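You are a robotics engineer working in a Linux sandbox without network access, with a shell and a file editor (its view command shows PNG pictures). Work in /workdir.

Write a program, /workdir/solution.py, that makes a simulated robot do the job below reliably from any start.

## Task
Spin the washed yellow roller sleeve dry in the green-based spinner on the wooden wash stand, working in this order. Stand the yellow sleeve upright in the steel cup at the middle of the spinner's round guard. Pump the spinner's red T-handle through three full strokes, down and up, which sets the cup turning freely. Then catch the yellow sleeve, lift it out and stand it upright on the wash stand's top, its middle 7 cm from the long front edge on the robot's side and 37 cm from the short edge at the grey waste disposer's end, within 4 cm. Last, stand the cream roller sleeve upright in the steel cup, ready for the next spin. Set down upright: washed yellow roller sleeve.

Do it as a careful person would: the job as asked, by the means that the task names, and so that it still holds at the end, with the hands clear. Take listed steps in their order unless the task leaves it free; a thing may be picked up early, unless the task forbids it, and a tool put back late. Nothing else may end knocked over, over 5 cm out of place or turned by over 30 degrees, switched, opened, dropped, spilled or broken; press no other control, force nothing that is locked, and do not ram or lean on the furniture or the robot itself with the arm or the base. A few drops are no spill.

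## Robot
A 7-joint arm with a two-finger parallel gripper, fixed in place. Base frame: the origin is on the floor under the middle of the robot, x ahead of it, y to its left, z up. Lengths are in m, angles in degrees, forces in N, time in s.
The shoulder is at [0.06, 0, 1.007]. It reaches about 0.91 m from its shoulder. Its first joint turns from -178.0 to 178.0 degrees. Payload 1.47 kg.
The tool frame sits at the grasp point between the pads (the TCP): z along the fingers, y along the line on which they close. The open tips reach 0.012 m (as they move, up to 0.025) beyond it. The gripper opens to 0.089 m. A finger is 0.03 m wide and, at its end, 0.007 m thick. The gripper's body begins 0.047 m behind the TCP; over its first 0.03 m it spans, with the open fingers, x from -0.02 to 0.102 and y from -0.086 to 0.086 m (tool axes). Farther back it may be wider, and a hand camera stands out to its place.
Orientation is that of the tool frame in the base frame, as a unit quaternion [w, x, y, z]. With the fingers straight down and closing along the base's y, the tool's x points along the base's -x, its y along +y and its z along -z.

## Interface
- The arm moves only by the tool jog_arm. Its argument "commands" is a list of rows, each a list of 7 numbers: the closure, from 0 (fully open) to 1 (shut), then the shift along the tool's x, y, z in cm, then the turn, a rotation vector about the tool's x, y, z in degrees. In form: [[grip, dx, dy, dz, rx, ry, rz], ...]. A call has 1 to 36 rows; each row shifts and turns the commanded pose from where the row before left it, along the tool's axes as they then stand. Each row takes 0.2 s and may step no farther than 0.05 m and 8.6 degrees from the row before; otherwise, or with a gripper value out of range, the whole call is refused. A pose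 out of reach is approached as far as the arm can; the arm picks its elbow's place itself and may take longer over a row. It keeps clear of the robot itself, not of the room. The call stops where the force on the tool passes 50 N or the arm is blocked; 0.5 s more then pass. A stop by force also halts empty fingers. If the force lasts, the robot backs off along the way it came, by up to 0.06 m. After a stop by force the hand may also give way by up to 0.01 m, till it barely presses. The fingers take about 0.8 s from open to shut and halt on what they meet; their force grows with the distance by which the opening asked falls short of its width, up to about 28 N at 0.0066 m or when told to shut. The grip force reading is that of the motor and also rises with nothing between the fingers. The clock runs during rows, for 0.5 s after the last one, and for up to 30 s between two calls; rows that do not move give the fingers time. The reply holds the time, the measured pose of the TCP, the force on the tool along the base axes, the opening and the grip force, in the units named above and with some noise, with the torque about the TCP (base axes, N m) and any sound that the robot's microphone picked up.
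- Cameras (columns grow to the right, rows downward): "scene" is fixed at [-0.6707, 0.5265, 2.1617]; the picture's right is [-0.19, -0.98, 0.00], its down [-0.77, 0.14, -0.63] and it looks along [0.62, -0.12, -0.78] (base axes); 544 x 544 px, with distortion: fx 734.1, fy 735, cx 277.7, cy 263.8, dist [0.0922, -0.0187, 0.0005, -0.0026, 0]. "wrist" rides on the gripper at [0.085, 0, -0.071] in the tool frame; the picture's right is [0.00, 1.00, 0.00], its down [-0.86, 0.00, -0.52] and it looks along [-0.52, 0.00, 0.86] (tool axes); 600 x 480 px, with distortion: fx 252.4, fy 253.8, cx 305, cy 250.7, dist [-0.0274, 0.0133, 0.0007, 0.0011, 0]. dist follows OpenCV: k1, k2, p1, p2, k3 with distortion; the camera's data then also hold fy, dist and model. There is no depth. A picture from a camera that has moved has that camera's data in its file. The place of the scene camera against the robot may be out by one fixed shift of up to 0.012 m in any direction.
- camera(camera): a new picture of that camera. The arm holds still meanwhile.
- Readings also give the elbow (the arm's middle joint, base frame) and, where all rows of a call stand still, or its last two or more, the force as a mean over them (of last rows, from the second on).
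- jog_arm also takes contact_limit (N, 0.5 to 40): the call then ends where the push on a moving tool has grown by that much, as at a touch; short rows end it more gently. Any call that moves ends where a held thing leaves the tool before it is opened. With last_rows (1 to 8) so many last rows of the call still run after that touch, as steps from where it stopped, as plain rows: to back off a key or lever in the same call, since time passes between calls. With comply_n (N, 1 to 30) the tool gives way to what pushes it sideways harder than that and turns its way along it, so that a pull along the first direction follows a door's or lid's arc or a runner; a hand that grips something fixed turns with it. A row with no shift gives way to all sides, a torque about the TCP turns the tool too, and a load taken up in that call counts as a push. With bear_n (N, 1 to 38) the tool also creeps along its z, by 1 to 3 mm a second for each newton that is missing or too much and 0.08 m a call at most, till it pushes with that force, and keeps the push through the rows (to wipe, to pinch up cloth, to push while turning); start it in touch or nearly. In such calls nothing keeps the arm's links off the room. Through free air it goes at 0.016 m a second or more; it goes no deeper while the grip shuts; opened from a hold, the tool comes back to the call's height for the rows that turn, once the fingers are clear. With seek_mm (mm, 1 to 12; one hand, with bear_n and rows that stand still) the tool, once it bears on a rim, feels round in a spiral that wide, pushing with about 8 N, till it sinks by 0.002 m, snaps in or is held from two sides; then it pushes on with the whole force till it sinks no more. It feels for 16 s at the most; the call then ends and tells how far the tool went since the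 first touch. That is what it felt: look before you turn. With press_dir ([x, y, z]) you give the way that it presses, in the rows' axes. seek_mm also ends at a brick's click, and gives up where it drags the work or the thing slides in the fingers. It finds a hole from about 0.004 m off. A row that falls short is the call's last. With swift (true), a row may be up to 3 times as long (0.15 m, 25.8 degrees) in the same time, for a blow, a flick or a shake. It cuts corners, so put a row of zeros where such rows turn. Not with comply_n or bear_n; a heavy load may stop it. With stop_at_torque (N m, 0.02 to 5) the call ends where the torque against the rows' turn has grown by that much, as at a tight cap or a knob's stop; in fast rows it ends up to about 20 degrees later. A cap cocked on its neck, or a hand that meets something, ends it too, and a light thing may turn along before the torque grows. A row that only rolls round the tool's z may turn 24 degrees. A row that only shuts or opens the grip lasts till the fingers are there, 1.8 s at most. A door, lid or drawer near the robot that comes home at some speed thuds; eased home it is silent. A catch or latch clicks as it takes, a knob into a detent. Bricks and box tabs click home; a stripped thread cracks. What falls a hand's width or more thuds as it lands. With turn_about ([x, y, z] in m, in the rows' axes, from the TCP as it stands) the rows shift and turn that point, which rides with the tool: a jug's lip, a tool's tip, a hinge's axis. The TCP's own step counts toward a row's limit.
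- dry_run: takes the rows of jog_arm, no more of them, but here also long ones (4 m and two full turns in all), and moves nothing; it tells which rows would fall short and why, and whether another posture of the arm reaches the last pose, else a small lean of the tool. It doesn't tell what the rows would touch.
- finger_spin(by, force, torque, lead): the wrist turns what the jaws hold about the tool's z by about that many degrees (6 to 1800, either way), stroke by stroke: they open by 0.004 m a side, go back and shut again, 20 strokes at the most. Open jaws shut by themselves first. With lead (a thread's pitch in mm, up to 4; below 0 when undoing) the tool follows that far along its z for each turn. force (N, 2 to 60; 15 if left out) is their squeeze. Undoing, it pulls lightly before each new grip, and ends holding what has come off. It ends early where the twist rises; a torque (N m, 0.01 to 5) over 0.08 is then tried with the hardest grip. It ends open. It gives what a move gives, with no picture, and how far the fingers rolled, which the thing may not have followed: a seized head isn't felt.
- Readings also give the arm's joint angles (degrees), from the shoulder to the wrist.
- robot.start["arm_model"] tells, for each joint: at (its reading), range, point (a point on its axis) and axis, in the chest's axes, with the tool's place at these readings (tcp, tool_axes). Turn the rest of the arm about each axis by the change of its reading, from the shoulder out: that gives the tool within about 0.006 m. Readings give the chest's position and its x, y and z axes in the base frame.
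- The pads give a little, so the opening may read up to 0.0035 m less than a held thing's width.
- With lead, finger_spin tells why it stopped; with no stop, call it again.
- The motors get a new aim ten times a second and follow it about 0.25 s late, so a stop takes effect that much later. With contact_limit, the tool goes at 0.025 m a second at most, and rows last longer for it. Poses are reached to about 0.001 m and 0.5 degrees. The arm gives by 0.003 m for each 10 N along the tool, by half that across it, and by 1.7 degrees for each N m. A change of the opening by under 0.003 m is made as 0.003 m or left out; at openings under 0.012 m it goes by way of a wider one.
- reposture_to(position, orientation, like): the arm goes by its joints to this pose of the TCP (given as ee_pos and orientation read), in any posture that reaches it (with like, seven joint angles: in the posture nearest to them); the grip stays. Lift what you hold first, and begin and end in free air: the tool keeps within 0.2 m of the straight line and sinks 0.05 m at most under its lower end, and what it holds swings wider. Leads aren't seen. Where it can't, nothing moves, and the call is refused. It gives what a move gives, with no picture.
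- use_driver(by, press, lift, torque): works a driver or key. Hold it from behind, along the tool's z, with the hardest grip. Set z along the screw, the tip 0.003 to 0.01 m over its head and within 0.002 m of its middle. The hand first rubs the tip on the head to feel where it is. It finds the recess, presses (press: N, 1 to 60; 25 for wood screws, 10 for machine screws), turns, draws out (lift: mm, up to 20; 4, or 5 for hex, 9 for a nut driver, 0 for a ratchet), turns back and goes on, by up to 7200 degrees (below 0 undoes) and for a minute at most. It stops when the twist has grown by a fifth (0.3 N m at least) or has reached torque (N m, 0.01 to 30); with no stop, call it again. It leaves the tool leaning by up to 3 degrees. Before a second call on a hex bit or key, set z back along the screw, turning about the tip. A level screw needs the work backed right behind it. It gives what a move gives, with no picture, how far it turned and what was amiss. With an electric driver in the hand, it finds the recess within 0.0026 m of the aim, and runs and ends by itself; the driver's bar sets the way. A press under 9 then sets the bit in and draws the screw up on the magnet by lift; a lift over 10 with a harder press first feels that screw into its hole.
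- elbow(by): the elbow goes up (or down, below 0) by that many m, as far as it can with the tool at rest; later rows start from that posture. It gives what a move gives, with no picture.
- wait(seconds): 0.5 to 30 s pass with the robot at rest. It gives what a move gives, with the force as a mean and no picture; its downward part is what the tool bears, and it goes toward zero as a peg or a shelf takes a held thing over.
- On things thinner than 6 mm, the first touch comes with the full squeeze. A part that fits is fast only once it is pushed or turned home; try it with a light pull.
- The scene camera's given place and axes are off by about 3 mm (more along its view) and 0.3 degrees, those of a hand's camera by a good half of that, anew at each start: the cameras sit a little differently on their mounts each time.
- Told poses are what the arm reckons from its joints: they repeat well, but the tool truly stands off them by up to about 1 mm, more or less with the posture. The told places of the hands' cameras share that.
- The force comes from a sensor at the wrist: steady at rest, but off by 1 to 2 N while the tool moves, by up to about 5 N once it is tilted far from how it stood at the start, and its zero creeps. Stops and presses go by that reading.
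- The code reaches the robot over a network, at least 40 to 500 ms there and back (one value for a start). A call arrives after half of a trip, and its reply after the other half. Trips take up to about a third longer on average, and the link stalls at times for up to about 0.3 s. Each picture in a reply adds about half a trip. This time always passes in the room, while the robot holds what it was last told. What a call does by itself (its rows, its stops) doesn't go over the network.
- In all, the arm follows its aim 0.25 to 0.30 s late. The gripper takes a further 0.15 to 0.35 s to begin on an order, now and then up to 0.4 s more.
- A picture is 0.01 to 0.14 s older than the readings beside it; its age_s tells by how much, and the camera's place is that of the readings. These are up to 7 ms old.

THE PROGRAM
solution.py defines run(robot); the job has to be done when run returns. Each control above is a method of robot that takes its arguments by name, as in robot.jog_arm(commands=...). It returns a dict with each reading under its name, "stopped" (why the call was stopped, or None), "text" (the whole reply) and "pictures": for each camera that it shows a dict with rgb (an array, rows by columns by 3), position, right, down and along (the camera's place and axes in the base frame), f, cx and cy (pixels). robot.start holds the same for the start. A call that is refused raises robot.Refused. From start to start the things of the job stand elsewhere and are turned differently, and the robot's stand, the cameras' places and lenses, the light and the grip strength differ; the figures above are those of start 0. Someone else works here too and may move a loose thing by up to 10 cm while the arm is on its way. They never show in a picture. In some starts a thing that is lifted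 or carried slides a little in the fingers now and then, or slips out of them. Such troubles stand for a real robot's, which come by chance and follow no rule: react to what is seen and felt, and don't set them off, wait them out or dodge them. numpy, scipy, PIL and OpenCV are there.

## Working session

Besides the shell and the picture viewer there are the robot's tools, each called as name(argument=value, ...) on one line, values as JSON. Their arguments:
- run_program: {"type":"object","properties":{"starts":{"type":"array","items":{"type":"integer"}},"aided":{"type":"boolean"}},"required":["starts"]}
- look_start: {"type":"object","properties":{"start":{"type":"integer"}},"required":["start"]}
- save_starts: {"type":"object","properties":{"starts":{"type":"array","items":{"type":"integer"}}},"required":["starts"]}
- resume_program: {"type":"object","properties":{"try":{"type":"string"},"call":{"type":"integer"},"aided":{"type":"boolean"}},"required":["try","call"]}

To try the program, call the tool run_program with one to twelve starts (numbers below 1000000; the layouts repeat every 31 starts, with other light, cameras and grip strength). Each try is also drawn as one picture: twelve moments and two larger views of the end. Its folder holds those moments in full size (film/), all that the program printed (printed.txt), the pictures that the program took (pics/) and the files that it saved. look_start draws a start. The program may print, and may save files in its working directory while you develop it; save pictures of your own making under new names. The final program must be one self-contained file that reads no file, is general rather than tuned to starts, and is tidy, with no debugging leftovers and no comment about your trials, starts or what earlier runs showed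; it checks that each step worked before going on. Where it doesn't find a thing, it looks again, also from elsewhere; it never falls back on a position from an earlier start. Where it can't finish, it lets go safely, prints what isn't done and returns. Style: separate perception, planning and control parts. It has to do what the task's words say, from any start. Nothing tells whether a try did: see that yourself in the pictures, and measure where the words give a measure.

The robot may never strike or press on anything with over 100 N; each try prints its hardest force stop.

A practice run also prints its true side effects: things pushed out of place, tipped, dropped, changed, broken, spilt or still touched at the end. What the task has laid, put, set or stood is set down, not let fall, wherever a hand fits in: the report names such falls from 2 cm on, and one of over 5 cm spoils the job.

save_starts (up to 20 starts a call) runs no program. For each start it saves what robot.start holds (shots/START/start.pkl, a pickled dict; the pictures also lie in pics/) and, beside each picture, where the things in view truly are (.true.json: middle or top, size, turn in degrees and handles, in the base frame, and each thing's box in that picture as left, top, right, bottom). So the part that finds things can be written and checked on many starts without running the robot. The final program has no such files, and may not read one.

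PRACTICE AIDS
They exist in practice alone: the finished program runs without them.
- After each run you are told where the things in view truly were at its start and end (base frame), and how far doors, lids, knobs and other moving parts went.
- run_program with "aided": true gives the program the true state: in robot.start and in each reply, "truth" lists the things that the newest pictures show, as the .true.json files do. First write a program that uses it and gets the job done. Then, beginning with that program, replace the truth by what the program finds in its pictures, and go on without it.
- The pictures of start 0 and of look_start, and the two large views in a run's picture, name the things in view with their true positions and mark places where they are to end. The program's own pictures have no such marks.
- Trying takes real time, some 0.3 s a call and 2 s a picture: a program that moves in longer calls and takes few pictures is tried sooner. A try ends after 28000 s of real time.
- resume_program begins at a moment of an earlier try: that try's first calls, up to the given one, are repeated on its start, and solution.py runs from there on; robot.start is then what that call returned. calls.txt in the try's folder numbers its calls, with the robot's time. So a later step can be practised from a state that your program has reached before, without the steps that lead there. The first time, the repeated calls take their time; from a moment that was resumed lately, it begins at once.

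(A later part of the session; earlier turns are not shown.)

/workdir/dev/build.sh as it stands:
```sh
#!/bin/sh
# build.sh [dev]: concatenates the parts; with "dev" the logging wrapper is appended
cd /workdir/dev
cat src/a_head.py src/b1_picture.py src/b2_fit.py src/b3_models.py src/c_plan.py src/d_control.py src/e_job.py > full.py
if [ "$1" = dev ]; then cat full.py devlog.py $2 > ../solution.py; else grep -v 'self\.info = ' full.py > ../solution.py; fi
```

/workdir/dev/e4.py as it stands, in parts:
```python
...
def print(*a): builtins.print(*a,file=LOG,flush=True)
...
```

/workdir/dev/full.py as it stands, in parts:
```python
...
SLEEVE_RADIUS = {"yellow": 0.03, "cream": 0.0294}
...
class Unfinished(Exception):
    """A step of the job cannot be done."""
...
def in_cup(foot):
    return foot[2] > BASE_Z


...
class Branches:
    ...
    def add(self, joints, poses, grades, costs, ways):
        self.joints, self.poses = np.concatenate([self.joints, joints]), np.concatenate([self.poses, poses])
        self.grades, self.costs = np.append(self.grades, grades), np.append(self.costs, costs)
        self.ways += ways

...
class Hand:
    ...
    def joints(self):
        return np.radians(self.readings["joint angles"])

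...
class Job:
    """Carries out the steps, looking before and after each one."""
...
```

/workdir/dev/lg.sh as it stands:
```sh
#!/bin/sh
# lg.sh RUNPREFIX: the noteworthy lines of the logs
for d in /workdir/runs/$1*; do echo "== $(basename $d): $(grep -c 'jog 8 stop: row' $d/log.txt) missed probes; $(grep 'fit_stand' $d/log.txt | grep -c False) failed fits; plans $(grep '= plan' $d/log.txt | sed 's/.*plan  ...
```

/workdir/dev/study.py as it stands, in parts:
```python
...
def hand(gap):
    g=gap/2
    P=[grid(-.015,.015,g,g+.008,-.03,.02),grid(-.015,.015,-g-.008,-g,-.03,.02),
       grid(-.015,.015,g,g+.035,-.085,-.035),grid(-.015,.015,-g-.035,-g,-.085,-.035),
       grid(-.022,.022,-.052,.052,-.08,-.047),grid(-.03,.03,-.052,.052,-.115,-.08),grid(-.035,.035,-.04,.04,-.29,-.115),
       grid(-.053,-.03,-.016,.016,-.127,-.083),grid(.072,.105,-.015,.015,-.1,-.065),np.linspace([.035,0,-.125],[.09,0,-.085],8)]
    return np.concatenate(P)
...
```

```bash
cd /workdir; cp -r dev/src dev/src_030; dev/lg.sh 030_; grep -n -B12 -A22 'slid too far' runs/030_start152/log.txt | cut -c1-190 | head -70
```

```text
== 030_start152: 1 missed probes; 0 failed fits; plans 0.8143 0.8265  minshare 0.80 0.85  search 0.7458 0.8333  ncc 0.64 sq 1.3 5.8  slide -30.5 Fmax 30.3
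 201.8 c119   ! transfer Setback('the sleeve slid too far to be carried')
== 030_start156: 0 missed probes; 0 failed fits; plans 0.8834 0.9500  minshare 0.93 0.93  search 0.8706 0.8983  ncc 0.75 sq 3.0 6.5  slide -11.7 Fmax 24.2
== 030_start164: 0 missed probes; 0 failed fits; plans 0.9262 0.9567  minshare 0.91 0.94  search 0.9153 0.9294  ncc 0.67 sq 3.4 5.0  slide -0.2 Fmax 21.5
== 030_start165: 2 missed probes; 0 failed fits; plans 0.7961 0.9750  minshare 0.82 0.88  search 0.7529 0.8706  ncc 0.63 sq 2.6 4.7  slide -1.4 Fmax 27.6
== 030_start166: 0 missed probes; 0 failed fits; plans 0.9473 0.9847  minshare 0.89 0.95  search 0.9176 0.9322  ncc 0.70 sq 2.8 5.4  slide -0.2 Fmax 27.2
== 030_start167: 0 missed probes; 0 failed fits; plans 0.9597 0.9635  minshare 0.92 0.93  search 0.8475 0.9294  ncc 0.48 sq 3.3 4.4  slide -1.0 Fmax 34.7
  14.7 c8     ! plan NoWay('the arm has no clear way')
== 030_start168: 0 missed probes; 0 failed fits; plans 0.9710 0.9937  minshare 0.76 0.89  search 0.8588 0.9059  ncc 0.80 sq 2.7 5.6  slide -0.2 Fmax 34.8
== 030_start169: 0 missed probes; 0 failed fits; plans 0.9634 0.9678  minshare 0.88 0.95  search 0.8471 0.8644  ncc 0.73 sq 4.5 5.8  slide -0.1 Fmax 28.7
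== 030_start170: 0 missed probes; 0 failed fits; plans 0.9710 0.9815  minshare 0.79 0.85  search 0.8353 0.8814  ncc 0.64 sq 5.3 6.5  slide -0.1 Fmax 27.3
== 030_start171: 0 missed probes; 0 failed fits; plans 0.9710 0.9924  minshare 0.92 0.95  search 0.8118 0.8471  ncc 0.84 sq 1.9 4.9  slide -0.6 Fmax 24.5
== 030_start172: 2 missed probes; 0 failed fits; plans 0.8641 0.9304  minshare 0.82 0.96  search 0.8235 0.8588  ncc 0.56 sq 3.0 5.8  slide -0.1 Fmax 28.1
== 030_start173: 0 missed probes; 0 failed fits; plans 0.9710 0.9954  minshare 0.68 0.76  search 0.8706 0.8824  ncc 0.82 sq 3.0 4.9  slide -0.8 Fmax 33.7
125- 188.2 c104       = set_gap 0.039 gap 0.0385 force 16.5 (0.0s)
126- 188.2 c104       = feels_something True gap 0.0385 force 16.5 (0.0s)
127- 188.2 c110       jog 5 stop: row 5: the held thing left the tool F [-0.8  0.   0. ] z 1.1251 []
128- 192.3 c111     = follow pic48 ncc 0.64 slide 0.0 tilt 0.0 dfoot -0.0 gap 0.0497 sq 1.3 (0.6s)
129- 192.3 c116     = follow pic53 ncc 0.70 slide -30.5 tilt 0.1 dfoot 2.5 gap 0.0497 sq 1.3 (0.7s)
130- 192.3 c116     > put_back [] P[-0.1002 -0.1735  0.9   ]
131- 192.3 c116       > set_down P[-0.1002 -0.1735  0.9   ]
132- 192.3 c116         > lower 0.9000
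133- 192.3 c117             jog 4 stop: row 3: touch F [-1.   0.1  1.4] z 1.1254 []
134- 196.9 c117         = lower True foot [-0.0976 -0.1729  0.899 ] (0.0s)
135- 196.9 c117       > release P[-0.1824 -0.2299  1.1211]
136- 199.3 c118         = set_gap 0.089 gap 0.0889 force 0.0 (0.0s)
137: 201.8 c119   ! transfer Setback('the sleeve slid too far to be carried')
138- 201.8 c119   > look_over
139- 201.8 c119     > view arr(7, 3) [0.3500, 0.6000]
140- 201.8 c119       = plan [1, 1.0000, 1.4715] vias [0] (0.4s)
141- 206.5 c121     = search_sleeve yellow pic54 True [0.9412] [ 0.0272 -0.1295  0.9   ] (0.0s)
142- 206.5 c121     = search_sleeve cream pic54 True [0.9176] [-0.0987 -0.173   0.9   ] (0.0s)
143- 206.5 c121   = plan [1, 0.9954, 7.7812] vias [0, 0] (0.9s)
144- 206.5 c121   > transfer cream []
145- 213.0 c122     > grip cream P[-0.1404 -0.2812  1.1832]
146- 213.0 c123           fit_sleeve cream pic55 shift [-0.0012 -0.003 ] share 0.94
147- 213.0 c123       = sight_sleeve cream [-0.0999 -0.176   0.9   ] base [ 0.5535 -0.0388  0.9   ] (0.0s)
148- 216.1 c125           fit_sleeve cream pic56 shift [0.0016 0.0026] share 0.92
149- 216.1 c125       = sight_sleeve cream [-0.0982 -0.1733  0.9   ] base [ 0.5562 -0.0405  0.9   ] (0.0s)
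150- 220.9 c127       = set_gap 0.039 gap 0.0409 force 5.4 (0.0s)
151- 220.9 c127       = feels_something True gap 0.0409 force 5.4 (0.0s)
152- 224.4 c134     = follow pic62 ncc 0.94 slide 0.1 tilt 0.3 dfoot 0.6 gap 0.0409 sq 4.9 (0.6s)
153- 227.9 c136       = follow pic63 ncc 0.94 slide 0.1 tilt 0.3 dfoot 0.6 gap 0.0409 sq 5.0 (0.7s)
154- 227.9 c136     = bring aim [-0.0982 -0.1733  1.0625] foot [-0.0987 -0.173   1.0628] lean 0.3 heater 115 (0.7s)
155- 231.2 c138       = follow pic64 ncc 0.88 slide -0.1 tilt -0.0 dfoot -0.0 gap 0.0409 sq 5.5 (0.6s)
156- 231.2 c138     = bring aim [-0.2071 -0.1843  1.0625] foot [-0.2077 -0.1836  1.0616] lean -0.0 heater 129 (0.7s)
157- 234.8 c140       = follow pic65 ncc 0.89 slide -0.1 tilt -0.1 dfoot -0.2 gap 0.0409 sq 4.3 (0.6s)
158- 234.8 c140     = bring aim [-0.2496 -0.0464  1.0625] foot [-0.2493 -0.0471  1.0617] lean -0.4 heater 38 (0.7s)
159- 237.6 c142       = follow pic66 ncc 0.88 slide -0.0 tilt 0.0 dfoot 0.0 gap 0.0409 sq 4.7 (0.6s)
```

View /workdir/runs/030_start167/film.png

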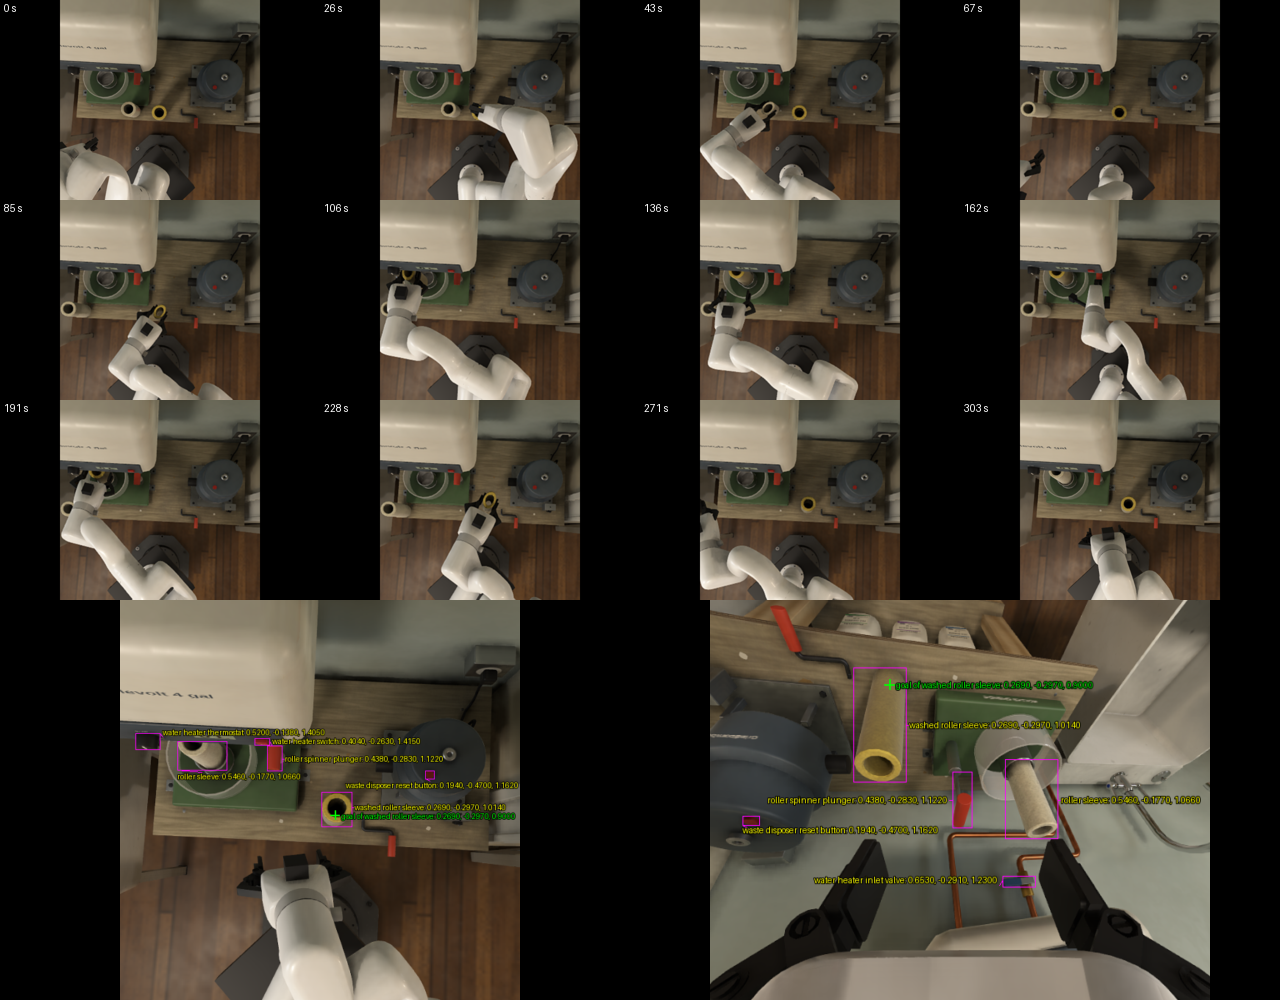

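```bash
cd /workdir; head -60 runs/030_start167/log.txt | cut -c1-200; grep -n "follow" runs/030_start167/log.txt | cut -c1-130 | head -60
```

```text
   0.0 c0   > find_spinner
   0.0 c0     = find_stand [ 0.5521 -0.1842  0.952 ] yaw -135.4 q 0.79
   0.0 c0     > view arr(7, 3) [0.4200, 0.6200]
   0.0 c0       = plan [1, 1.0000, 1.1170] vias [0] (0.2s)
   3.5 c2     = find_stand [ 0.544  -0.1794  0.952 ] yaw -134.8 q 0.93
   3.5 c2     = fit_stand True [[48 24], [48 24]] cup(base) [ 0.5436 -0.1767  0.952 ] yaw -135.41 (0.1s)
   3.5 c2   = search_sleeve yellow pic1 True [0.9765] [-0.0046 -0.1639  0.9   ] (0.2s)
   3.5 c2   = search_sleeve cream pic1 True [0.9765] [-0.1266 -0.1567  0.9   ] (0.2s)
   3.5 c2   > measure_spinner
   3.5 c2     > view arr(9, 3) [0.2700, 0.3800]
   3.5 c2       = plan [1, 1.0000, 1.0172] vias [0] (0.4s)
   8.3 c4     > view arr(9, 3) [0.2700, 0.3800]
   8.3 c4       = plan [1, 1.0000, 1.1494] vias [0] (0.3s)
  11.7 c6     = fit_stand True [[144  72], [143  72]] cup(base) [ 0.5444 -0.1762  0.952 ] yaw -134.94 (0.3s)
  11.7 c6   > look_over
  11.7 c6     > view arr(7, 3) [0.3500, 0.6000]
  11.7 c6       = plan [1, 1.0000, 0.5533] vias [0] (0.3s)
  14.7 c8     = search_sleeve yellow pic4 True [0.9294] [-0.0056 -0.1665  0.9   ] (0.0s)
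  14.7 c8     = search_sleeve cream pic4 True [0.9765] [-0.1276 -0.1582  0.9   ] (0.0s)
  14.7 c8   > put yellow [-0.25  -0.02   0.952]
  14.7 c8     ! plan NoWay('the arm has no clear way')
  14.7 c8     > look_over
  14.7 c8       > view arr(7, 3) [0.3500, 0.6000]
  14.7 c8         = plan [1, 1.0000, 0.4276] vias [0] (0.3s)
  25.5 c10      = search_sleeve yellow pic5 True [0.9882] [-0.0057 -0.1659  0.9   ] (0.0s)
  25.5 c10      = search_sleeve cream pic5 True [0.9412] [-0.1275 -0.1579  0.9   ] (0.0s)
  25.5 c10    > clear_the_way yellow [-0.25  -0.02   0.952]
  25.5 c10      = plan [1, 0.9635, 6.8565] vias [0, 0] (0.9s)
  25.5 c10      > transfer cream []
  30.6 c11        > grip cream P[-0.1891 -0.2147  1.1599]
  30.6 c12              fit_sleeve cream pic6 shift [-0.0004  0.0001] share 0.94
  30.6 c12          = sight_sleeve cream [-0.1279 -0.1578  0.9   ] base [ 0.3606 -0.1652  0.9   ] (0.1s)
  33.9 c14              fit_sleeve cream pic7 shift [0.0002 0.0002] share 1.00
  33.9 c14          = sight_sleeve cream [-0.1277 -0.1576  0.9   ] base [ 0.3606 -0.1655  0.9   ] (0.1s)
  38.1 c16          = set_gap 0.039 gap 0.0404 force 4.6 (0.0s)
  38.1 c16          = feels_something True gap 0.0404 force 4.6 (0.0s)
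  42.5 c23        = follow pic13 ncc 0.80 slide 0.0 tilt 0.1 dfoot 0.5 gap 0.0404 sq 3.9 (0.7s)
  46.5 c25          = follow pic14 ncc 0.80 slide 0.3 tilt 0.7 dfoot 1.8 gap 0.0404 sq 3.8 (0.7s)
  46.5 c25        = bring aim [-0.1277 -0.1576  1.0625] foot [-0.127  -0.1566  1.0629] lean 0.6 heater 98 (0.8s)
  51.2 c27          = follow pic15 ncc 0.80 slide 0.5 tilt 1.1 dfoot 2.5 gap 0.0404 sq 4.3 (0.6s)
  51.2 c27        = bring aim [-0.36   -0.165   1.0625] foot [-0.3588 -0.1632  1.062 ] lean 0.6 heater 110 (0.6s)
  51.2 c27        > set_down P[-0.36  -0.165  0.9  ]
  55.1 c29            = follow pic16 ncc 0.80 slide -0.0 tilt -0.0 dfoot -0.2 gap 0.0404 sq 4.2 (0.7s)
  55.1 c29          = bring aim [-0.36  -0.165  0.92 ] foot [-0.3608 -0.1678  0.919 ] lean -0.5 heater 206 (0.7s)
  55.1 c29          > lower 0.9000
  55.1 c30              jog 10 stop: row 8: touch F [-0.1  0.1  0.5] z 1.0974 []
  58.9 c30          = lower True foot [-0.3612 -0.1675  0.9   ] (0.0s)
  58.9 c30        > release P[-0.3925 -0.2429  1.1057]
  61.1 c31          = set_gap 0.089 gap 0.0884 force 0.0 (0.0s)
  63.4 c32    > look_over
  63.4 c32      > view arr(7, 3) [0.3500, 0.6000]
  63.4 c32        = plan [1, 1.0000, 1.3353] vias [0] (0.4s)
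  66.6 c34      = search_sleeve yellow pic17 True [0.9529] [-0.0062 -0.1663  0.9   ] (0.0s)
  66.6 c34      = search_sleeve cream pic17 True [0.9647] [-0.3613 -0.1681  0.9   ] (0.0s)
  66.6 c34    = plan [1, 0.9892, 7.1505] vias [0, 0] (0.8s)
  66.6 c34    > transfer yellow []
  71.5 c35      > grip yellow P[-0.0504 -0.2366  1.1829]
  71.5 c36            fit_sleeve yellow pic18 shift [-0.0005 -0.002 ] share 0.94
  71.5 c36        = sight_sleeve yellow [-0.0067 -0.1684  0.9   ] base [ 0.2675 -0.2436  0.9   ] (0.0s)
  74.7 c38            fit_sleeve yellow pic19 shift [0.0011 0.0025] share 0.93
37:  42.5 c23        = follow pic13 ncc 0.80 slide 0.0 tilt 0.1 dfoot 0.5 gap 0.0404 sq 3.9 (0.7s)
38:  46.5 c25          = follow pic14 ncc 0.80 slide 0.3 tilt 0.7 dfoot 1.8 gap 0.0404 sq 3.8 (0.7s)
40:  51.2 c27          = follow pic15 ncc 0.80 slide 0.5 tilt 1.1 dfoot 2.5 gap 0.0404 sq 4.3 (0.6s)
43:  55.1 c29            = follow pic16 ncc 0.80 slide -0.0 tilt -0.0 dfoot -0.2 gap 0.0404 sq 4.2 (0.7s)
64:  83.9 c47      = follow pic25 ncc 0.58 slide 0.0 tilt 0.0 dfoot 0.0 gap 0.0404 sq 3.9 (0.7s)
65:  83.9 c52      = follow pic30 ncc 0.77 slide 0.0 tilt 0.0 dfoot 0.1 gap 0.0404 sq 3.9 (0.7s)
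66:  91.1 c54        = follow pic31 ncc 0.56 slide 0.0 tilt 0.0 dfoot 0.1 gap 0.0404 sq 4.1 (0.7s)
67:  91.1 c59        = follow pic36 ncc 0.76 slide -0.0 tilt -0.2 dfoot -0.5 gap 0.0404 sq 4.1 (0.7s)
69:  99.5 c61        = follow pic37 ncc 0.54 slide -0.0 tilt -0.2 dfoot -0.5 gap 0.0404 sq 4.0 (0.7s)
70:  99.5 c66        = follow pic42 ncc 0.73 slide -0.1 tilt 0.9 dfoot 1.3 gap 0.0404 sq 4.0 (0.7s)
72: 106.5 c68        = follow pic43 ncc 0.54 slide -0.1 tilt 0.9 dfoot 1.3 gap 0.0404 sq 4.3 (0.7s)
73: 106.5 c73        = follow pic48 ncc 0.71 slide -0.1 tilt 0.9 dfoot 1.1 gap 0.0404 sq 4.3 (0.7s)
75: 112.9 c75        = follow pic49 ncc 0.54 slide -0.1 tilt 0.9 dfoot 1.1 gap 0.0404 sq 4.0 (0.7s)
76: 112.9 c80        = follow pic54 ncc 0.70 slide -0.1 tilt 0.9 dfoot 1.3 gap 0.0404 sq 4.0 (0.7s)
80: 119.0 c82            = follow pic55 ncc 0.53 slide -0.1 tilt 0.9 dfoot 1.3 gap 0.0404 sq 3.8 (0.7s)
81: 119.0 c87            = follow pic60 ncc 0.71 slide -0.2 tilt 0.6 dfoot 0.3 gap 0.0404 sq 3.8 (0.6s)
127: 199.9 c127     = follow pic73 ncc 0.55 slide 0.0 tilt 0.0 dfoot 0.0 gap 0.0404 sq 4.2 (0.6s)
128: 199.9 c132     = follow pic78 ncc 0.74 slide -0.0 tilt -0.1 dfoot -0.1 gap 0.0404 sq 4.2 (0.6s)
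129: 206.5 c134       = follow pic79 ncc 0.53 slide -0.0 tilt -0.1 dfoot -0.1 gap 0.0404 sq 4.0 (0.6s)
130: 206.5 c139       = follow pic84 ncc 0.70 slide -0.3 tilt 1.1 dfoot 2.5 gap 0.0404 sq 4.0 (0.6s)
132: 212.9 c141       = follow pic85 ncc 0.51 slide -0.3 tilt 1.1 dfoot 2.5 gap 0.0404 sq 4.4 (0.6s)
133: 212.9 c146       = follow pic90 ncc 0.70 slide -0.6 tilt 0.3 dfoot 0.9 gap 0.0404 sq 4.4 (0.6s)
135: 219.8 c148       = follow pic91 ncc 0.53 slide -0.6 tilt 0.3 dfoot 0.9 gap 0.0404 sq 3.9 (0.6s)
136: 219.8 c153       = follow pic96 ncc 0.69 slide -0.5 tilt 0.5 dfoot 1.1 gap 0.0404 sq 3.9 (0.7s)
138: 227.9 c155       = follow pic97 ncc 0.52 slide -0.5 tilt 0.5 dfoot 1.1 gap 0.0404 sq 3.7 (0.7s)
139: 227.9 c160       = follow pic102 ncc 0.69 slide -0.8 tilt -0.3 dfoot -1.2 gap 0.0404 sq 3.7 (0.7s)
142: 235.4 c162         = follow pic103 ncc 0.48 slide -0.8 tilt -0.3 dfoot -1.2 gap 0.0404 sq 4.4 (0.6s)
143: 235.4 c167         = follow pic108 ncc 0.68 slide -1.0 tilt -0.5 dfoot -1.3 gap 0.0404 sq 4.4 (0.7s)
165: 267.5 c185     = follow pic117 ncc 0.80 slide 0.0 tilt 0.2 dfoot 0.6 gap 0.0408 sq 3.3 (0.7s)
166: 271.4 c187       = follow pic118 ncc 0.71 slide 0.4 tilt 1.5 dfoot 2.0 gap 0.0408 sq 3.8 (0.7s)
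168: 275.2 c189       = follow pic119 ncc 0.74 slide -0.0 tilt 0.9 dfoot 1.0 gap 0.0408 sq 3.6 (0.7s)
170: 278.9 c191       = follow pic120 ncc 0.74 slide -0.4 tilt 0.1 dfoot -0.9 gap 0.0408 sq 3.6 (0.7s)
172: 282.0 c193       = follow pic121 ncc 0.73 slide -0.1 tilt 0.8 dfoot 0.7 gap 0.0408 sq 4.1 (0.7s)
176: 285.0 c195           = follow pic122 ncc 0.74 slide -0.4 tilt 0.2 dfoot -0.4 gap 0.0408 sq 3.9 (0.7s)
```

```bash
cd /workdir; ls runs/030_start167 | head -20; ls runs/030_start167/pics | head -5; grep -l "not where" runs/*/log.txt runs/*/printed.txt 2>/dev/null | head; grep -h "Trying again\|Looking again\|Stopped" runs/02[0-9]*/printed.txt runs/030*/printed.txt | sort | uniq -c
```

```text
calls.txt
film
film.png
log.txt
pics
printed.txt
rec.pkl
solution.py
000_scene.json
000_scene.png
000_wrist.json
000_wrist.png
002_wrist.json
runs/021_start126/log.txt
runs/021_start128/log.txt
runs/021_start126/printed.txt
runs/021_start128/printed.txt
      4 Stopped, as experiment over. Not done: standing the yellow sleeve in the cup; pumping three strokes; standing the yellow sleeve on the wash stand; standing the cream sleeve in the cup; checking that the yellow sleeve is still in its place.
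      1 Stopped, as the sleeves are not both seen standing on the wash stand. Not done: finding the spinner and the sleeves; standing the yellow sleeve in the cup; pumping three strokes; standing the yellow sleeve on the wash stand; standing the cream sleeve in the cup; checking that the yellow sleeve is still in its place.
      2 Stopped, as the spinner was not found. Not done: finding the spinner and the sleeves; standing the yellow sleeve in the cup; pumping three strokes; standing the yellow sleeve on the wash stand; standing the cream sleeve in the cup; checking that the yellow sleeve is still in its place.
      3 Trying again: the arm has no clear way.
      2 Trying again: the cream sleeve is not where it was seen.
      1 Trying again: the fingers missed the yellow sleeve.
      2 Trying again: the handle is not seen back at the top.
      1 Trying again: the sleeve did not go into the cup.
      4 Trying again: the sleeve slid too far to be carried.
```

```bash
cd /workdir; for r in 021_start126 021_start128; do grep -B8 -A8 "not where" runs/$r/log.txt | cut -c1-170 | head -24; echo; done; cat runs/030_start167/pics/000_scene.json | head -c 900; echo; 
python - <<'EOF'
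import re,glob,numpy as np
# how far did each sleeve's seen place change between the first sighting and later ones, before it was gripped
for f in sorted(glob.glob('/workdir/runs/0[23]*/log.txt')):
    first={}; worst=0; gripped=set()
    for l in open(f):
        m=re.search(r'= search_sleeve (\w+) \w+ True \[.*?\] \[(.*?)\]',l) or re.search(r'= sight_sleeve (\w+) \[(.*?)\]',l)
        if m:
            p=np.array(m.group(2).split(),float); n=m.group(1)
            if n in first: worst=max(worst,np.linalg.norm(p-first[n]))
            first[n]=p
        m=re.search(r'> release',l)
        if m and cur in first: del first[cur]
        m=re.search(r'> grip (\w+)',l)
        if m: cur=m.group(1)
    if worst>0.012: print(f,round(worst,3))
EOF
```

```text
 211.1 c124     > view arr(7, 3) [0.3500, 0.6000]
 211.1 c124       = plan [1, 1.0000, 1.7642] vias [0] (0.3s)
 214.2 c126     = search_sleeve yellow pic43 True [0.4335, 0.1878, 0.9294] [ 0.0293 -0.1292  0.9   ] (0.2s)
 214.2 c126     = search_sleeve cream pic43 True [0.3405, 0.3256, 0.7091] [-0.3176  0.1059  0.9   ] (0.2s)
 214.2 c126   = plan [25, 0.4181, 16.9506] vias [2, 1] (7.7s)
 214.2 c126   > transfer cream [P[-0.0347 -0.2204  1.2595], P[-0.2374 -0.1219  1.1512]]
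 235.8 c129     > grip cream P[-0.3516  0.0195  1.1791]
 235.8 c130           fit_sleeve cream pic44 shift [ 0.005 -0.001] share 0.03
 235.8 c130       ! sight_sleeve Setback('the cream sleeve is not where it was seen')
 235.8 c130     ! grip Setback('the cream sleeve is not where it was seen')
 235.8 c130   ! transfer Setback('the cream sleeve is not where it was seen')
 235.8 c130   > look_over
 235.8 c130     > view arr(7, 3) [0.3500, 0.6000]
 235.8 c130       = plan [1, 0.9425, 2.7748] vias [0, 0] (0.6s)
 241.1 c133     = search_sleeve yellow pic45 True [0.4826, 0.1026, 0.9176] [ 0.0299 -0.1299  0.9   ] (0.2s)
 241.1 c133     = search_sleeve cream pic45 True [0.3762, 0.3168, 0.9286] [-0.2506 -0.0208  0.952 ] (0.3s)
 241.1 c133 > put yellow [ 0.03 -0.13  0.9 ]
 241.1 c133 cpu 38

 228.7 c110     > view arr(7, 3) [0.3500, 0.6000]
 228.7 c110       = plan [1, 1.0000, 1.8834] vias [0] (0.4s)
 232.5 c112     = search_sleeve yellow pic40 True [0.4067, 0.2396, 0.9647] [ 0.0224 -0.1338  0.9   ] (0.2s)
 232.5 c112     = search_sleeve cream pic40 True [0.4063, 0.3222, 0.7455] [-0.2601  0.116   0.9   ] (0.3s)
 232.5 c112   = plan [29, 0.4006, 10.0256] vias [0, 1] (10.4s)
 232.5 c112   > transfer cream []
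 248.2 c113     > grip cream P[-0.2623  0.0199  1.1639]
 248.2 c114           fit_sleeve cream pic41 shift [-0.0013  0.0025] share 0.00
 248.2 c114       ! sight_sleeve Setback('the cream sleeve is not where it was seen')
 248.2 c114     ! grip Setback('the cream sleeve is not where it was seen')
 248.2 c114   ! transfer Setback('the cream sleeve is not where it was seen')
 248.2 c114   > look_over
 248.2 c114     > view arr(7, 3) [0.3500, 0.6000]
 248.2 c114       = plan [1, 0.9959, 2.5461] vias [0, 0] (0.6s)
 256.6 c117     = search_sleeve yellow pic42 True [0.4208, 0.1815, 0.9529] [ 0.0204 -0.1355  0.9   ] (0.2s)
 256.6 c117     = search_sleeve cream pic42 True [0.3526, 0.2404, 0.9661] [-0.2484 -0.0236  0.952 ] (0.3s)
 256.6 c117 > put yellow [ 0.03 -0.13  0.9 ]
 256.6 c117 cpu 36

{"position": [0.235, -0.2304, 2.2111], "right": [-0.6723, -0.7403, 0.0], "down": [-0.7371, 0.6693, -0.0932], "along": [0.069, -0.0627, -0.9956], "f": 732.9, "cx": 277.7, "cy": 263.8, "fy": 733.8, "dist": [0.0922, -0.0187, 0.0005, -0.0026, 0], "model": "radial", "age_s": 0.134}
/workdir/runs/021_start126/log.txt 0.152
/workdir/runs/021_start128/log.txt 0.149
/workdir/runs/021_start15/log.txt 0.163
/workdir/runs/022_start141/log.txt 0.015
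```

```bash
cd /workdir; python - <<'EOF'
import re,numpy as np
T={152:([.569,-.18],[.556,-.039]),156:([.376,.351],[.283,.429]),164:([.413,.33],[.249,.477]),165:([.361,.218],[.375,.385]),166:([.56,.283],[.406,.404]),167:([.268,-.247],[.36,-.166]),168:([.358,-.238],[.484,-.102]),169:([.27,-.457],[.424,-.305]),170:([.521,.026],[.506,.224]),171:([.333,.248],[.212,.389]),172:([.371,.171],[.373,.283]),173:([.308,-.429],[.467,-.264])}
for s,(y,c) in T.items():
    t=open(f'runs/030_start{s}/log.txt').read()
    out=[]
    for n,p in (('yellow',y),('cream',c)):
        m=re.findall(r'= sight_sleeve %s \[.*?\] base \[(.*?)\]'%n,t)[1]
        out.append(np.linalg.norm(np.array(m.split(),float)[:2]-p)*1000)
    print(s,np.round(out,1))
EOF
ls shots | wc -l; ls dev
```

```text
152 [0.8 0.5]
156 [1.1 1.8]
164 [0.8 0.8]
165 [1.3 1.2]
166 [0.4 0.5]
167 [1.  0.8]
168 [1.2 1.3]
169 [0.6 0.4]
170 [0.8 0.3]
171 [0.7 0.1]
172 [0.4 0.4]
173 [0.6 0.9]
111
aided1.py
aided2.py
an1.py
armviz.py
build.sh
c1.py
cal_f.py
cal_h.py
cal_h2.py
cal_h3.py
cal_s.py
cal_s2.py
cal_v.py
col.py
common.py
devlog.py
e1.py
e2.py
e3.py
e4.py
exp_base.py
full.py
h1.py
h2.py
hand.py
kin.py
lg.sh
m1.py
m2.py
m_scene_0.png
m_scene_12.png
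m_scene_24.png
m_wrist_0.png
m_wrist_12.png
m_wrist_24.png
mk.sh
mkexp.py
mkexp2.py
mont.py
o.png
o1.png
o1.txt
o2.txt
pbase.py
pics.py
plan0.py
pp.py
recs.py
rect.py
s1.py
s2.py
slog.py
src
src_026
src_029
src_030
study.py
t1.py
t2.py
t3.py
tab.py
tcoarse.py
tcol.py
tfind.py
tper.py
tper2.py
tplan.py
tplan2.py
tplan3.py
tplan4.py
tri.py
tsearch.py
ttrack.py
u1.py
u2.py
u3.py
wire.py
x1.py
z1.py
z10.py
z11.py
z12.py
z13.py
z14.py
z15.py
z2.py
z3.py
z4.py
z5.py
z6.py
z7.py
z8.py
z9.py
```

```bash
cd /workdir/dev; cat > x2.py <<'EOF'


_plan_transfer = Job.plan_transfer
SEEN = set()
def plan_transfer(self, name, target):
    if name not in SEEN and not in_cup(self.scene.feet[name]):
        SEEN.add(name)
        other, = set(SLEEVE_RADIUS) - {name}
        rng = np.random.default_rng(int(abs(self.hand.joints[0]) * 1e5))
        while True:
            d = np.array([rng.choice([-1, 1]) * rng.uniform(0.03, 0.1), rng.uniform(-0.01, 0.01), 0])
            f = self.scene.feet[name] + d
            if np.linalg.norm((f - self.scene.feet[other])[:2]) > 0.1 and -0.37 < f[0] < 0.08:
                break
        self.scene.feet[name] = f
        print("stale", name, d.round(3))
    return _plan_transfer(self, name, target)
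Job.plan_transfer = plan_transfer
def _stop(self):
    raise Unfinished("experiment over")
Job.pump = _stop
EOF
./build.sh dev x2.py
```

```text
(no output)
```

run_program(starts=[2,3,4,5,6,7], aided=true)

```text
start 2: the program ran to its end; ended at 154 s after 186 calls; force stops 0; side effects: none; picture: runs/031_start2/film.png
truly, at the start (base frame, m): washed roller sleeve middle [0.474, 0.035, 1.014], turned 60.0 degrees; roller spinner cup top [0.389, 0.332, 0.952], turned -45.0 degrees; roller spinner plunger middle [0.495, 0.226, 1.122], slid to -0.0 (shut 0.0, open 0.08); wash stand top top [0.58, 0.17, 0.9], turned -45.0 degrees; roller sleeve middle [0.262, 0.242, 1.014], turned 57.0 degrees; water heater switch middle [0.475, 0.192, 1.415], turned to -7.0 degrees (shut -7.0, open 7.0); water heater thermostat middle [0.35, 0.307, 1.405], turned to 0.0 degrees (shut 0.0, open 160.0); waste disposer reset button middle [0.682, -0.018, 1.162], slid to -0.0 (shut 0.0, open 0.003)
truly, at the end (base frame, m): washed roller sleeve middle [0.391, 0.331, 1.066], turned 6.0 degrees; roller spinner cup top [0.389, 0.332, 0.952], turned -43.0 degrees; roller spinner plunger middle [0.495, 0.226, 1.122], slid to -0.0 (shut 0.0, open 0.08); wash stand top top [0.58, 0.17, 0.9], turned -45.0 degrees; roller sleeve middle [0.262, 0.242, 1.014], turned 57.0 degrees; water heater switch middle [0.475, 0.192, 1.415], turned to -7.0 degrees (shut -7.0, open 7.0); water heater thermostat middle [0.35, 0.307, 1.405], turned to 0.0 degrees (shut 0.0, open 160.0)
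truly, parts that move: roller spinner plunger slides from 0 (shut) to 80 (open) mm: -0 at the start, -0 to -0 on the way, -0 at the end; water heater switch turns from -7 (shut) to 7 (open) degrees: -7 at the start, -7 to -7 on the way, -7 at the end; water heater thermostat turns from 0 (shut) to 160 (open) degrees: 0 at the start, 0 to 0 on the way, 0 at the end; waste disposer reset button slides from 0 (shut) to 3 (open) mm: -0 at the start, -0 to -0 on the way, -0 at the end; water heater inlet valve turns from 90 (shut) to 0 (open) degrees: 90 at the start, 90 to 90 on the way, 90 at the end; roller spinner spindle turns from 0 (shut) to 360 (open) degrees: 0 at the start, -0.2 to 2.4 on the way, 2.3 at the end; waste disposer shaft turns from 0 (shut) to 360 (open) degrees: 0 at the start, 0 to 0 on the way, 0 at the end; waste disposer switch turns from -7 (shut) to 7 (open) degrees: -7 at the start, -7 to -7 on the way, -7 at the end
stale yellow [-0.065  0.009  0.   ]
Trying again: the yellow sleeve is not where it was seen.
Stopped, as experiment over. Not done: pumping three strokes; standing the yellow sleeve on the wash stand; standing the cream sleeve in the cup; checking that the yellow sleeve is still in its place.

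start 3: the program ran to its end; ended at 84 s after 47 calls; force stops 0; side effects: none; picture: runs/031_start3/film.png
truly, at the start (base frame, m): washed roller sleeve middle [0.258, 0.425, 1.014], turned 154.0 degrees; roller spinner cup top [0.177, 0.686, 0.952], turned -45.0 degrees; roller spinner plunger middle [0.283, 0.58, 1.122], slid to -0.0 (shut 0.0, open 0.08); wash stand top top [0.368, 0.523, 0.9], turned -45.0 degrees; roller sleeve middle [0.074, 0.59, 1.014], turned -133.0 degrees; waste disposer reset button middle [0.47, 0.336, 1.162], slid to -0.0 (shut 0.0, open 0.003); waste disposer switch middle [0.492, 0.203, 0.94], turned to -7.0 degrees (shut -7.0, open 7.0); hex crank wrench middle [0.333, 0.296, 0.907], turned -45.0 degrees; waste disposer shaft middle [0.523, 0.339, 0.986], turned to 0.0 degrees (shut 0.0, open 360.0)
truly, at the end (base frame, m): washed roller sleeve middle [0.174, 0.685, 1.066], turned 177.0 degrees; roller spinner cup top [0.177, 0.686, 0.952], turned -45.0 degrees; roller spinner plunger middle [0.283, 0.58, 1.122], slid to -0.0 (shut 0.0, open 0.08); wash stand top top [0.368, 0.523, 0.9], turned -45.0 degrees; roller sleeve middle [0.074, 0.59, 1.014], turned -133.0 degrees; water heater switch middle [0.263, 0.546, 1.415], turned to -7.0 degrees (shut -7.0, open 7.0); water heater thermostat middle [0.138, 0.661, 1.405], turned to 0.0 degrees (shut 0.0, open 160.0); waste disposer reset button middle [0.47, 0.336, 1.162], slid to -0.0 (shut 0.0, open 0.003)
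truly, parts that move: roller spinner plunger slides from 0 (shut) to 80 (open) mm: -0 at the start, -0 to -0 on the way, -0 at the end; waste disposer reset button slides from 0 (shut) to 3 (open) mm: -0 at the start, -0 to -0 on the way, -0 at the end; waste disposer switch turns from -7 (shut) to 7 (open) degrees: -7 at the start, -7 to -7 on the way, -7 at the end; waste disposer shaft turns from 0 (shut) to 360 (open) degrees: 0 at the start, 0 to 0 on the way, 0 at the end; water heater switch turns from -7 (shut) to 7 (open) degrees: -7 at the start, -7 to -7 on the way, -7 at the end; water heater thermostat turns from 0 (shut) to 160 (open) degrees: 0 at the start, 0 to 0 on the way, 0 at the end; water heater inlet valve turns from 90 (shut) to 0 (open) degrees: 90 at the start, 90 to 90 on the way, 90 at the end; roller spinner spindle turns from 0 (shut) to 360 (open) degrees: 0 at the start, 0 to 0 on the way, -0 at the end
stale yellow [-0.055 -0.003  0.   ]
Trying again: the yellow sleeve is not where it was seen.
Stopped, as experiment over. Not done: pumping three strokes; standing the yellow sleeve on the wash stand; standing the cream sleeve in the cup; checking that the yellow sleeve is still in its place.

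start 4: the program ran to its end; ended at 103 s after 70 calls; force stops 0; side effects: none; picture: runs/031_start4/film.png
truly, at the start (base frame, m): washed roller sleeve middle [0.552, -0.218, 1.014], turned 0.0 degrees; roller spinner plunger middle [0.71, -0.09, 1.122], slid to -0.0 (shut 0.0, open 0.08); wash stand top top [0.73, -0.19, 0.9], turned -90.0 degrees; roller sleeve middle [0.569, -0.019, 1.014], turned -65.0 degrees; water heater switch middle [0.671, -0.1, 1.415], turned to -7.0 degrees (shut -7.0, open 7.0); water heater thermostat middle [0.665, 0.07, 1.405], turned to 0.0 degrees (shut 0.0, open 160.0)
truly, at the end (base frame, m): washed roller sleeve middle [0.71, 0.059, 1.066], turned -25.0 degrees; roller spinner plunger middle [0.71, -0.09, 1.122], slid to -0.0 (shut 0.0, open 0.08); wash stand top top [0.73, -0.19, 0.9], turned -90.0 degrees; roller sleeve middle [0.569, -0.019, 1.014], turned -65.0 degrees; water heater switch middle [0.671, -0.1, 1.415], turned to -7.0 degrees (shut -7.0, open 7.0); water heater thermostat middle [0.665, 0.07, 1.405], turned to 0.0 degrees (shut 0.0, open 160.0)
truly, parts that move: roller spinner plunger slides from 0 (shut) to 80 (open) mm: -0 at the start, -0 to -0 on the way, -0 at the end; water heater switch turns from -7 (shut) to 7 (open) degrees: -7 at the start, -7 to -7 on the way, -7 at the end; water heater thermostat turns from 0 (shut) to 160 (open) degrees: 0 at the start, 0 to 0 on the way, 0 at the end; roller spinner spindle turns from 0 (shut) to 360 (open) degrees: 0 at the start, 0 to 0 on the way, 0 at the end; water heater inlet valve turns from 90 (shut) to 0 (open) degrees: 90 at the start, 90 to 90 on the way, 90 at the end; waste disposer reset button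 slides from 0 (shut) to 3 (open) mm: -0 at the start, -0 to -0 on the way, -0 at the end; waste disposer switch turns from -7 (shut) to 7 (open) degrees: -7 at the start, -7 to -7 on the way, -7 at the end; waste disposer shaft turns from 0 (shut) to 360 (open) degrees: 0 at the start, 0 to 0 on the way, 0 at the end
stale yellow [-0.076 -0.009  0.   ]
Trying again: the yellow sleeve is not where it was seen.
Stopped, as experiment over. Not done: pumping three strokes; standing the yellow sleeve on the wash stand; standing the cream sleeve in the cup; checking that the yellow sleeve is still in its place.

start 5: the program ran to its end; ended at 64 s after 44 calls; force stops 0; side effects: none; picture: runs/031_start5/film.png
truly, at the start (base frame, m): washed roller sleeve middle [0.325, 0.299, 1.014], turned 99.0 degrees; roller spinner cup top [0.247, 0.545, 0.952], turned -45.0 degrees; roller spinner plunger middle [0.353, 0.439, 1.122], slid to -0.0 (shut 0.0, open 0.08); wash stand top top [0.438, 0.382, 0.9], turned -45.0 degrees; roller sleeve middle [0.094, 0.482, 1.014], turned -21.0 degrees; waste disposer reset button middle [0.541, 0.195, 1.162], slid to -0.0 (shut 0.0, open 0.003); water heater switch middle [0.333, 0.404, 1.415], turned to -7.0 degrees (shut -7.0, open 7.0)
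truly, at the end (base frame, m): washed roller sleeve middle [0.247, 0.543, 1.066], turned 100.0 degrees; roller spinner cup top [0.247, 0.545, 0.952], turned -45.0 degrees; roller spinner plunger middle [0.353, 0.439, 1.122], slid to -0.0 (shut 0.0, open 0.08); wash stand top top [0.438, 0.382, 0.9], turned -45.0 degrees; roller sleeve middle [0.094, 0.482, 1.014], turned -21.0 degrees; water heater switch middle [0.333, 0.404, 1.415], turned to -7.0 degrees (shut -7.0, open 7.0); water heater thermostat middle [0.208, 0.52, 1.405], turned to 0.0 degrees (shut 0.0, open 160.0); waste disposer reset button middle [0.541, 0.195, 1.162], slid to -0.0 (shut 0.0, open 0.003)
truly, parts that move: roller spinner plunger slides from 0 (shut) to 80 (open) mm: -0 at the start, -0 to -0 on the way, -0 at the end; waste disposer reset button slides from 0 (shut) to 3 (open) mm: -0 at the start, -0 to -0 on the way, -0 at the end; water heater switch turns from -7 (shut) to 7 (open) degrees: -7 at the start, -7 to -7 on the way, -7 at the end; water heater thermostat turns from 0 (shut) to 160 (open) degrees: 0 at the start, 0 to 0 on the way, 0 at the end; water heater inlet valve turns from 90 (shut) to 0 (open) degrees: 90 at the start, 90 to 90 on the way, 90 at the end; roller spinner spindle turns from 0 (shut) to 360 (open) degrees: 0 at the start, 0 to 0.5 on the way, 0.5 at the end; waste disposer shaft turns from 0 (shut) to 360 (open) degrees: 0 at the start, 0 to 0 on the way, 0 at the end; waste disposer switch turns from -7 (shut) to 7 (open) degrees: -7 at the start, -7 to -7 on the way, -7 at the end
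stale yellow [ 0.054 -0.007  0.   ]
Trying again: the yellow sleeve is not where it was seen.
Stopped, as experiment over. Not done: pumping three strokes; standing the yellow sleeve on the wash stand; standing the cream sleeve in the cup; checking that the yellow sleeve is still in its place.

start 6: the program ran to its end; ended at 88 s after 48 calls; force stops 0; side effects: none; picture: runs/031_start6/film.png
truly, at the start (base frame, m): washed roller sleeve middle [0.355, 0.291, 1.014], turned 74.0 degrees; roller spinner cup top [0.318, 0.544, 0.952], turned -45.0 degrees; roller spinner plunger middle [0.424, 0.438, 1.122], slid to -0.0 (shut 0.0, open 0.08); wash stand top top [0.509, 0.382, 0.9], turned -45.0 degrees; roller sleeve middle [0.248, 0.388, 1.014], turned -41.0 degrees; water heater switch middle [0.404, 0.404, 1.415], turned to -7.0 degrees (shut -7.0, open 7.0); water heater thermostat middle [0.279, 0.52, 1.405], turned to 0.0 degrees (shut 0.0, open 160.0)
truly, at the end (base frame, m): washed roller sleeve middle [0.318, 0.546, 1.066], turned 63.0 degrees; roller spinner cup top [0.318, 0.544, 0.952], turned -45.0 degrees; roller spinner plunger middle [0.424, 0.438, 1.122], slid to -0.0 (shut 0.0, open 0.08); wash stand top top [0.509, 0.382, 0.9], turned -45.0 degrees; roller sleeve middle [0.248, 0.388, 1.014], turned -41.0 degrees; water heater switch middle [0.404, 0.404, 1.415], turned to -7.0 degrees (shut -7.0, open 7.0); water heater thermostat middle [0.279, 0.52, 1.405], turned to 0.0 degrees (shut 0.0, open 160.0)
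truly, parts that move: roller spinner plunger slides from 0 (shut) to 80 (open) mm: -0 at the start, -0 to -0 on the way, -0 at the end; water heater switch turns from -7 (shut) to 7 (open) degrees: -7 at the start, -7 to -7 on the way, -7 at the end; water heater thermostat turns from 0 (shut) to 160 (open) degrees: 0 at the start, 0 to 0 on the way, 0 at the end; water heater inlet valve turns from 90 (shut) to 0 (open) degrees: 90 at the start, 90 to 90 on the way, 90 at the end; roller spinner spindle turns from 0 (shut) to 360 (open) degrees: 0 at the start, -0.7 to 0 on the way, -0.5 at the end; waste disposer reset button slides from 0 (shut) to 3 (open) mm: -0 at the start, -0 to -0 on the way, -0 at the end; waste disposer shaft turns from 0 (shut) to 360 (open) degrees: 0 at the start, 0 to 0 on the way, 0 at the end; waste disposer switch turns from -7 (shut) to 7 (open) degrees: -7 at the start, -7 to -7 on the way, -7 at the end
stale yellow [0.083 0.005 0.   ]
Trying again: the yellow sleeve is not where it was seen.
Stopped, as experiment over. Not done: pumping three strokes; standing the yellow sleeve on the wash stand; standing the cream sleeve in the cup; checking that the yellow sleeve is still in its place.

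start 7: the program ran to its end; ended at 105 s after 51 calls; force stops 0; side effects: none; picture: runs/031_start7/film.png
truly, at the start (base frame, m): washed roller sleeve middle [0.289, 0.399, 1.014], turned -105.0 degrees; roller spinner cup top [0.04, 0.51, 0.952], turned 0.0 degrees; roller spinner plunger middle [0.19, 0.51, 1.122], slid to -0.0 (shut 0.0, open 0.08); wash stand top top [0.29, 0.53, 0.9], turned 0.0 degrees; roller sleeve middle [0.131, 0.373, 1.014], turned 0.0 degrees
truly, at the end (base frame, m): washed roller sleeve middle [0.04, 0.51, 1.066], turned -83.0 degrees; roller spinner plunger middle [0.19, 0.51, 1.122], slid to -0.0 (shut 0.0, open 0.08); wash stand top top [0.29, 0.53, 0.9], turned 0.0 degrees; roller sleeve middle [0.131, 0.373, 1.014], turned 0.0 degrees; water heater switch middle [0.2, 0.471, 1.415], turned to -7.0 degrees (shut -7.0, open 7.0); water heater thermostat middle [0.03, 0.465, 1.405], turned to 0.0 degrees (shut 0.0, open 160.0); waste disposer reset button middle [0.495, 0.47, 1.162], slid to -0.0 (shut 0.0, open 0.003); hex crank wrench middle [0.427, 0.345, 0.907], turned 0.0 degrees; roller spinner spindle middle [0.04, 0.51, 0.97], turned to -1.4 degrees (shut 0.0, open 360.0); water heater inlet valve middle [0.043, 0.668, 1.23], turned to 90.0 degrees (shut 90.0, open 0.0); waste disposer shaft middle [0.53, 0.51, 0.986], turned to 0.0 degrees (shut 0.0, open 360.0)
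truly, parts that move: roller spinner plunger slides from 0 (shut) to 80 (open) mm: -0 at the start, -0 to -0 on the way, -0 at the end; water heater switch turns from -7 (shut) to 7 (open) degrees: -7 at the start, -7 to -7 on the way, -7 at the end; water heater thermostat turns from 0 (shut) to 160 (open) degrees: 0 at the start, 0 to 0 on the way, 0 at the end; roller spinner spindle turns from 0 (shut) to 360 (open) degrees: 0 at the start, -1.4 to 0 on the way, -1.4 at the end; water heater inlet valve turns from 90 (shut) to 0 (open) degrees: 90 at the start, 90 to 90 on the way, 90 at the end; waste disposer reset button slides from 0 (shut) to 3 (open) mm: -0 at the start, -0 to -0 on the way, -0 at the end; waste disposer switch turns from -7 (shut) to 7 (open) degrees: -7 at the start, -7 to -7 on the way, -7 at the end; waste disposer shaft turns from 0 (shut) to 360 (open) degrees: 0 at the start, 0 to 0 on the way, 0 at the end
stale yellow [-0.039  0.002  0.   ]
Trying again: the yellow sleeve is not where it was seen.
Stopped, as experiment over. Not done: pumping three strokes; standing the yellow sleeve on the wash stand; standing the cream sleeve in the cup; checking that the yellow sleeve is still in its place.
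```

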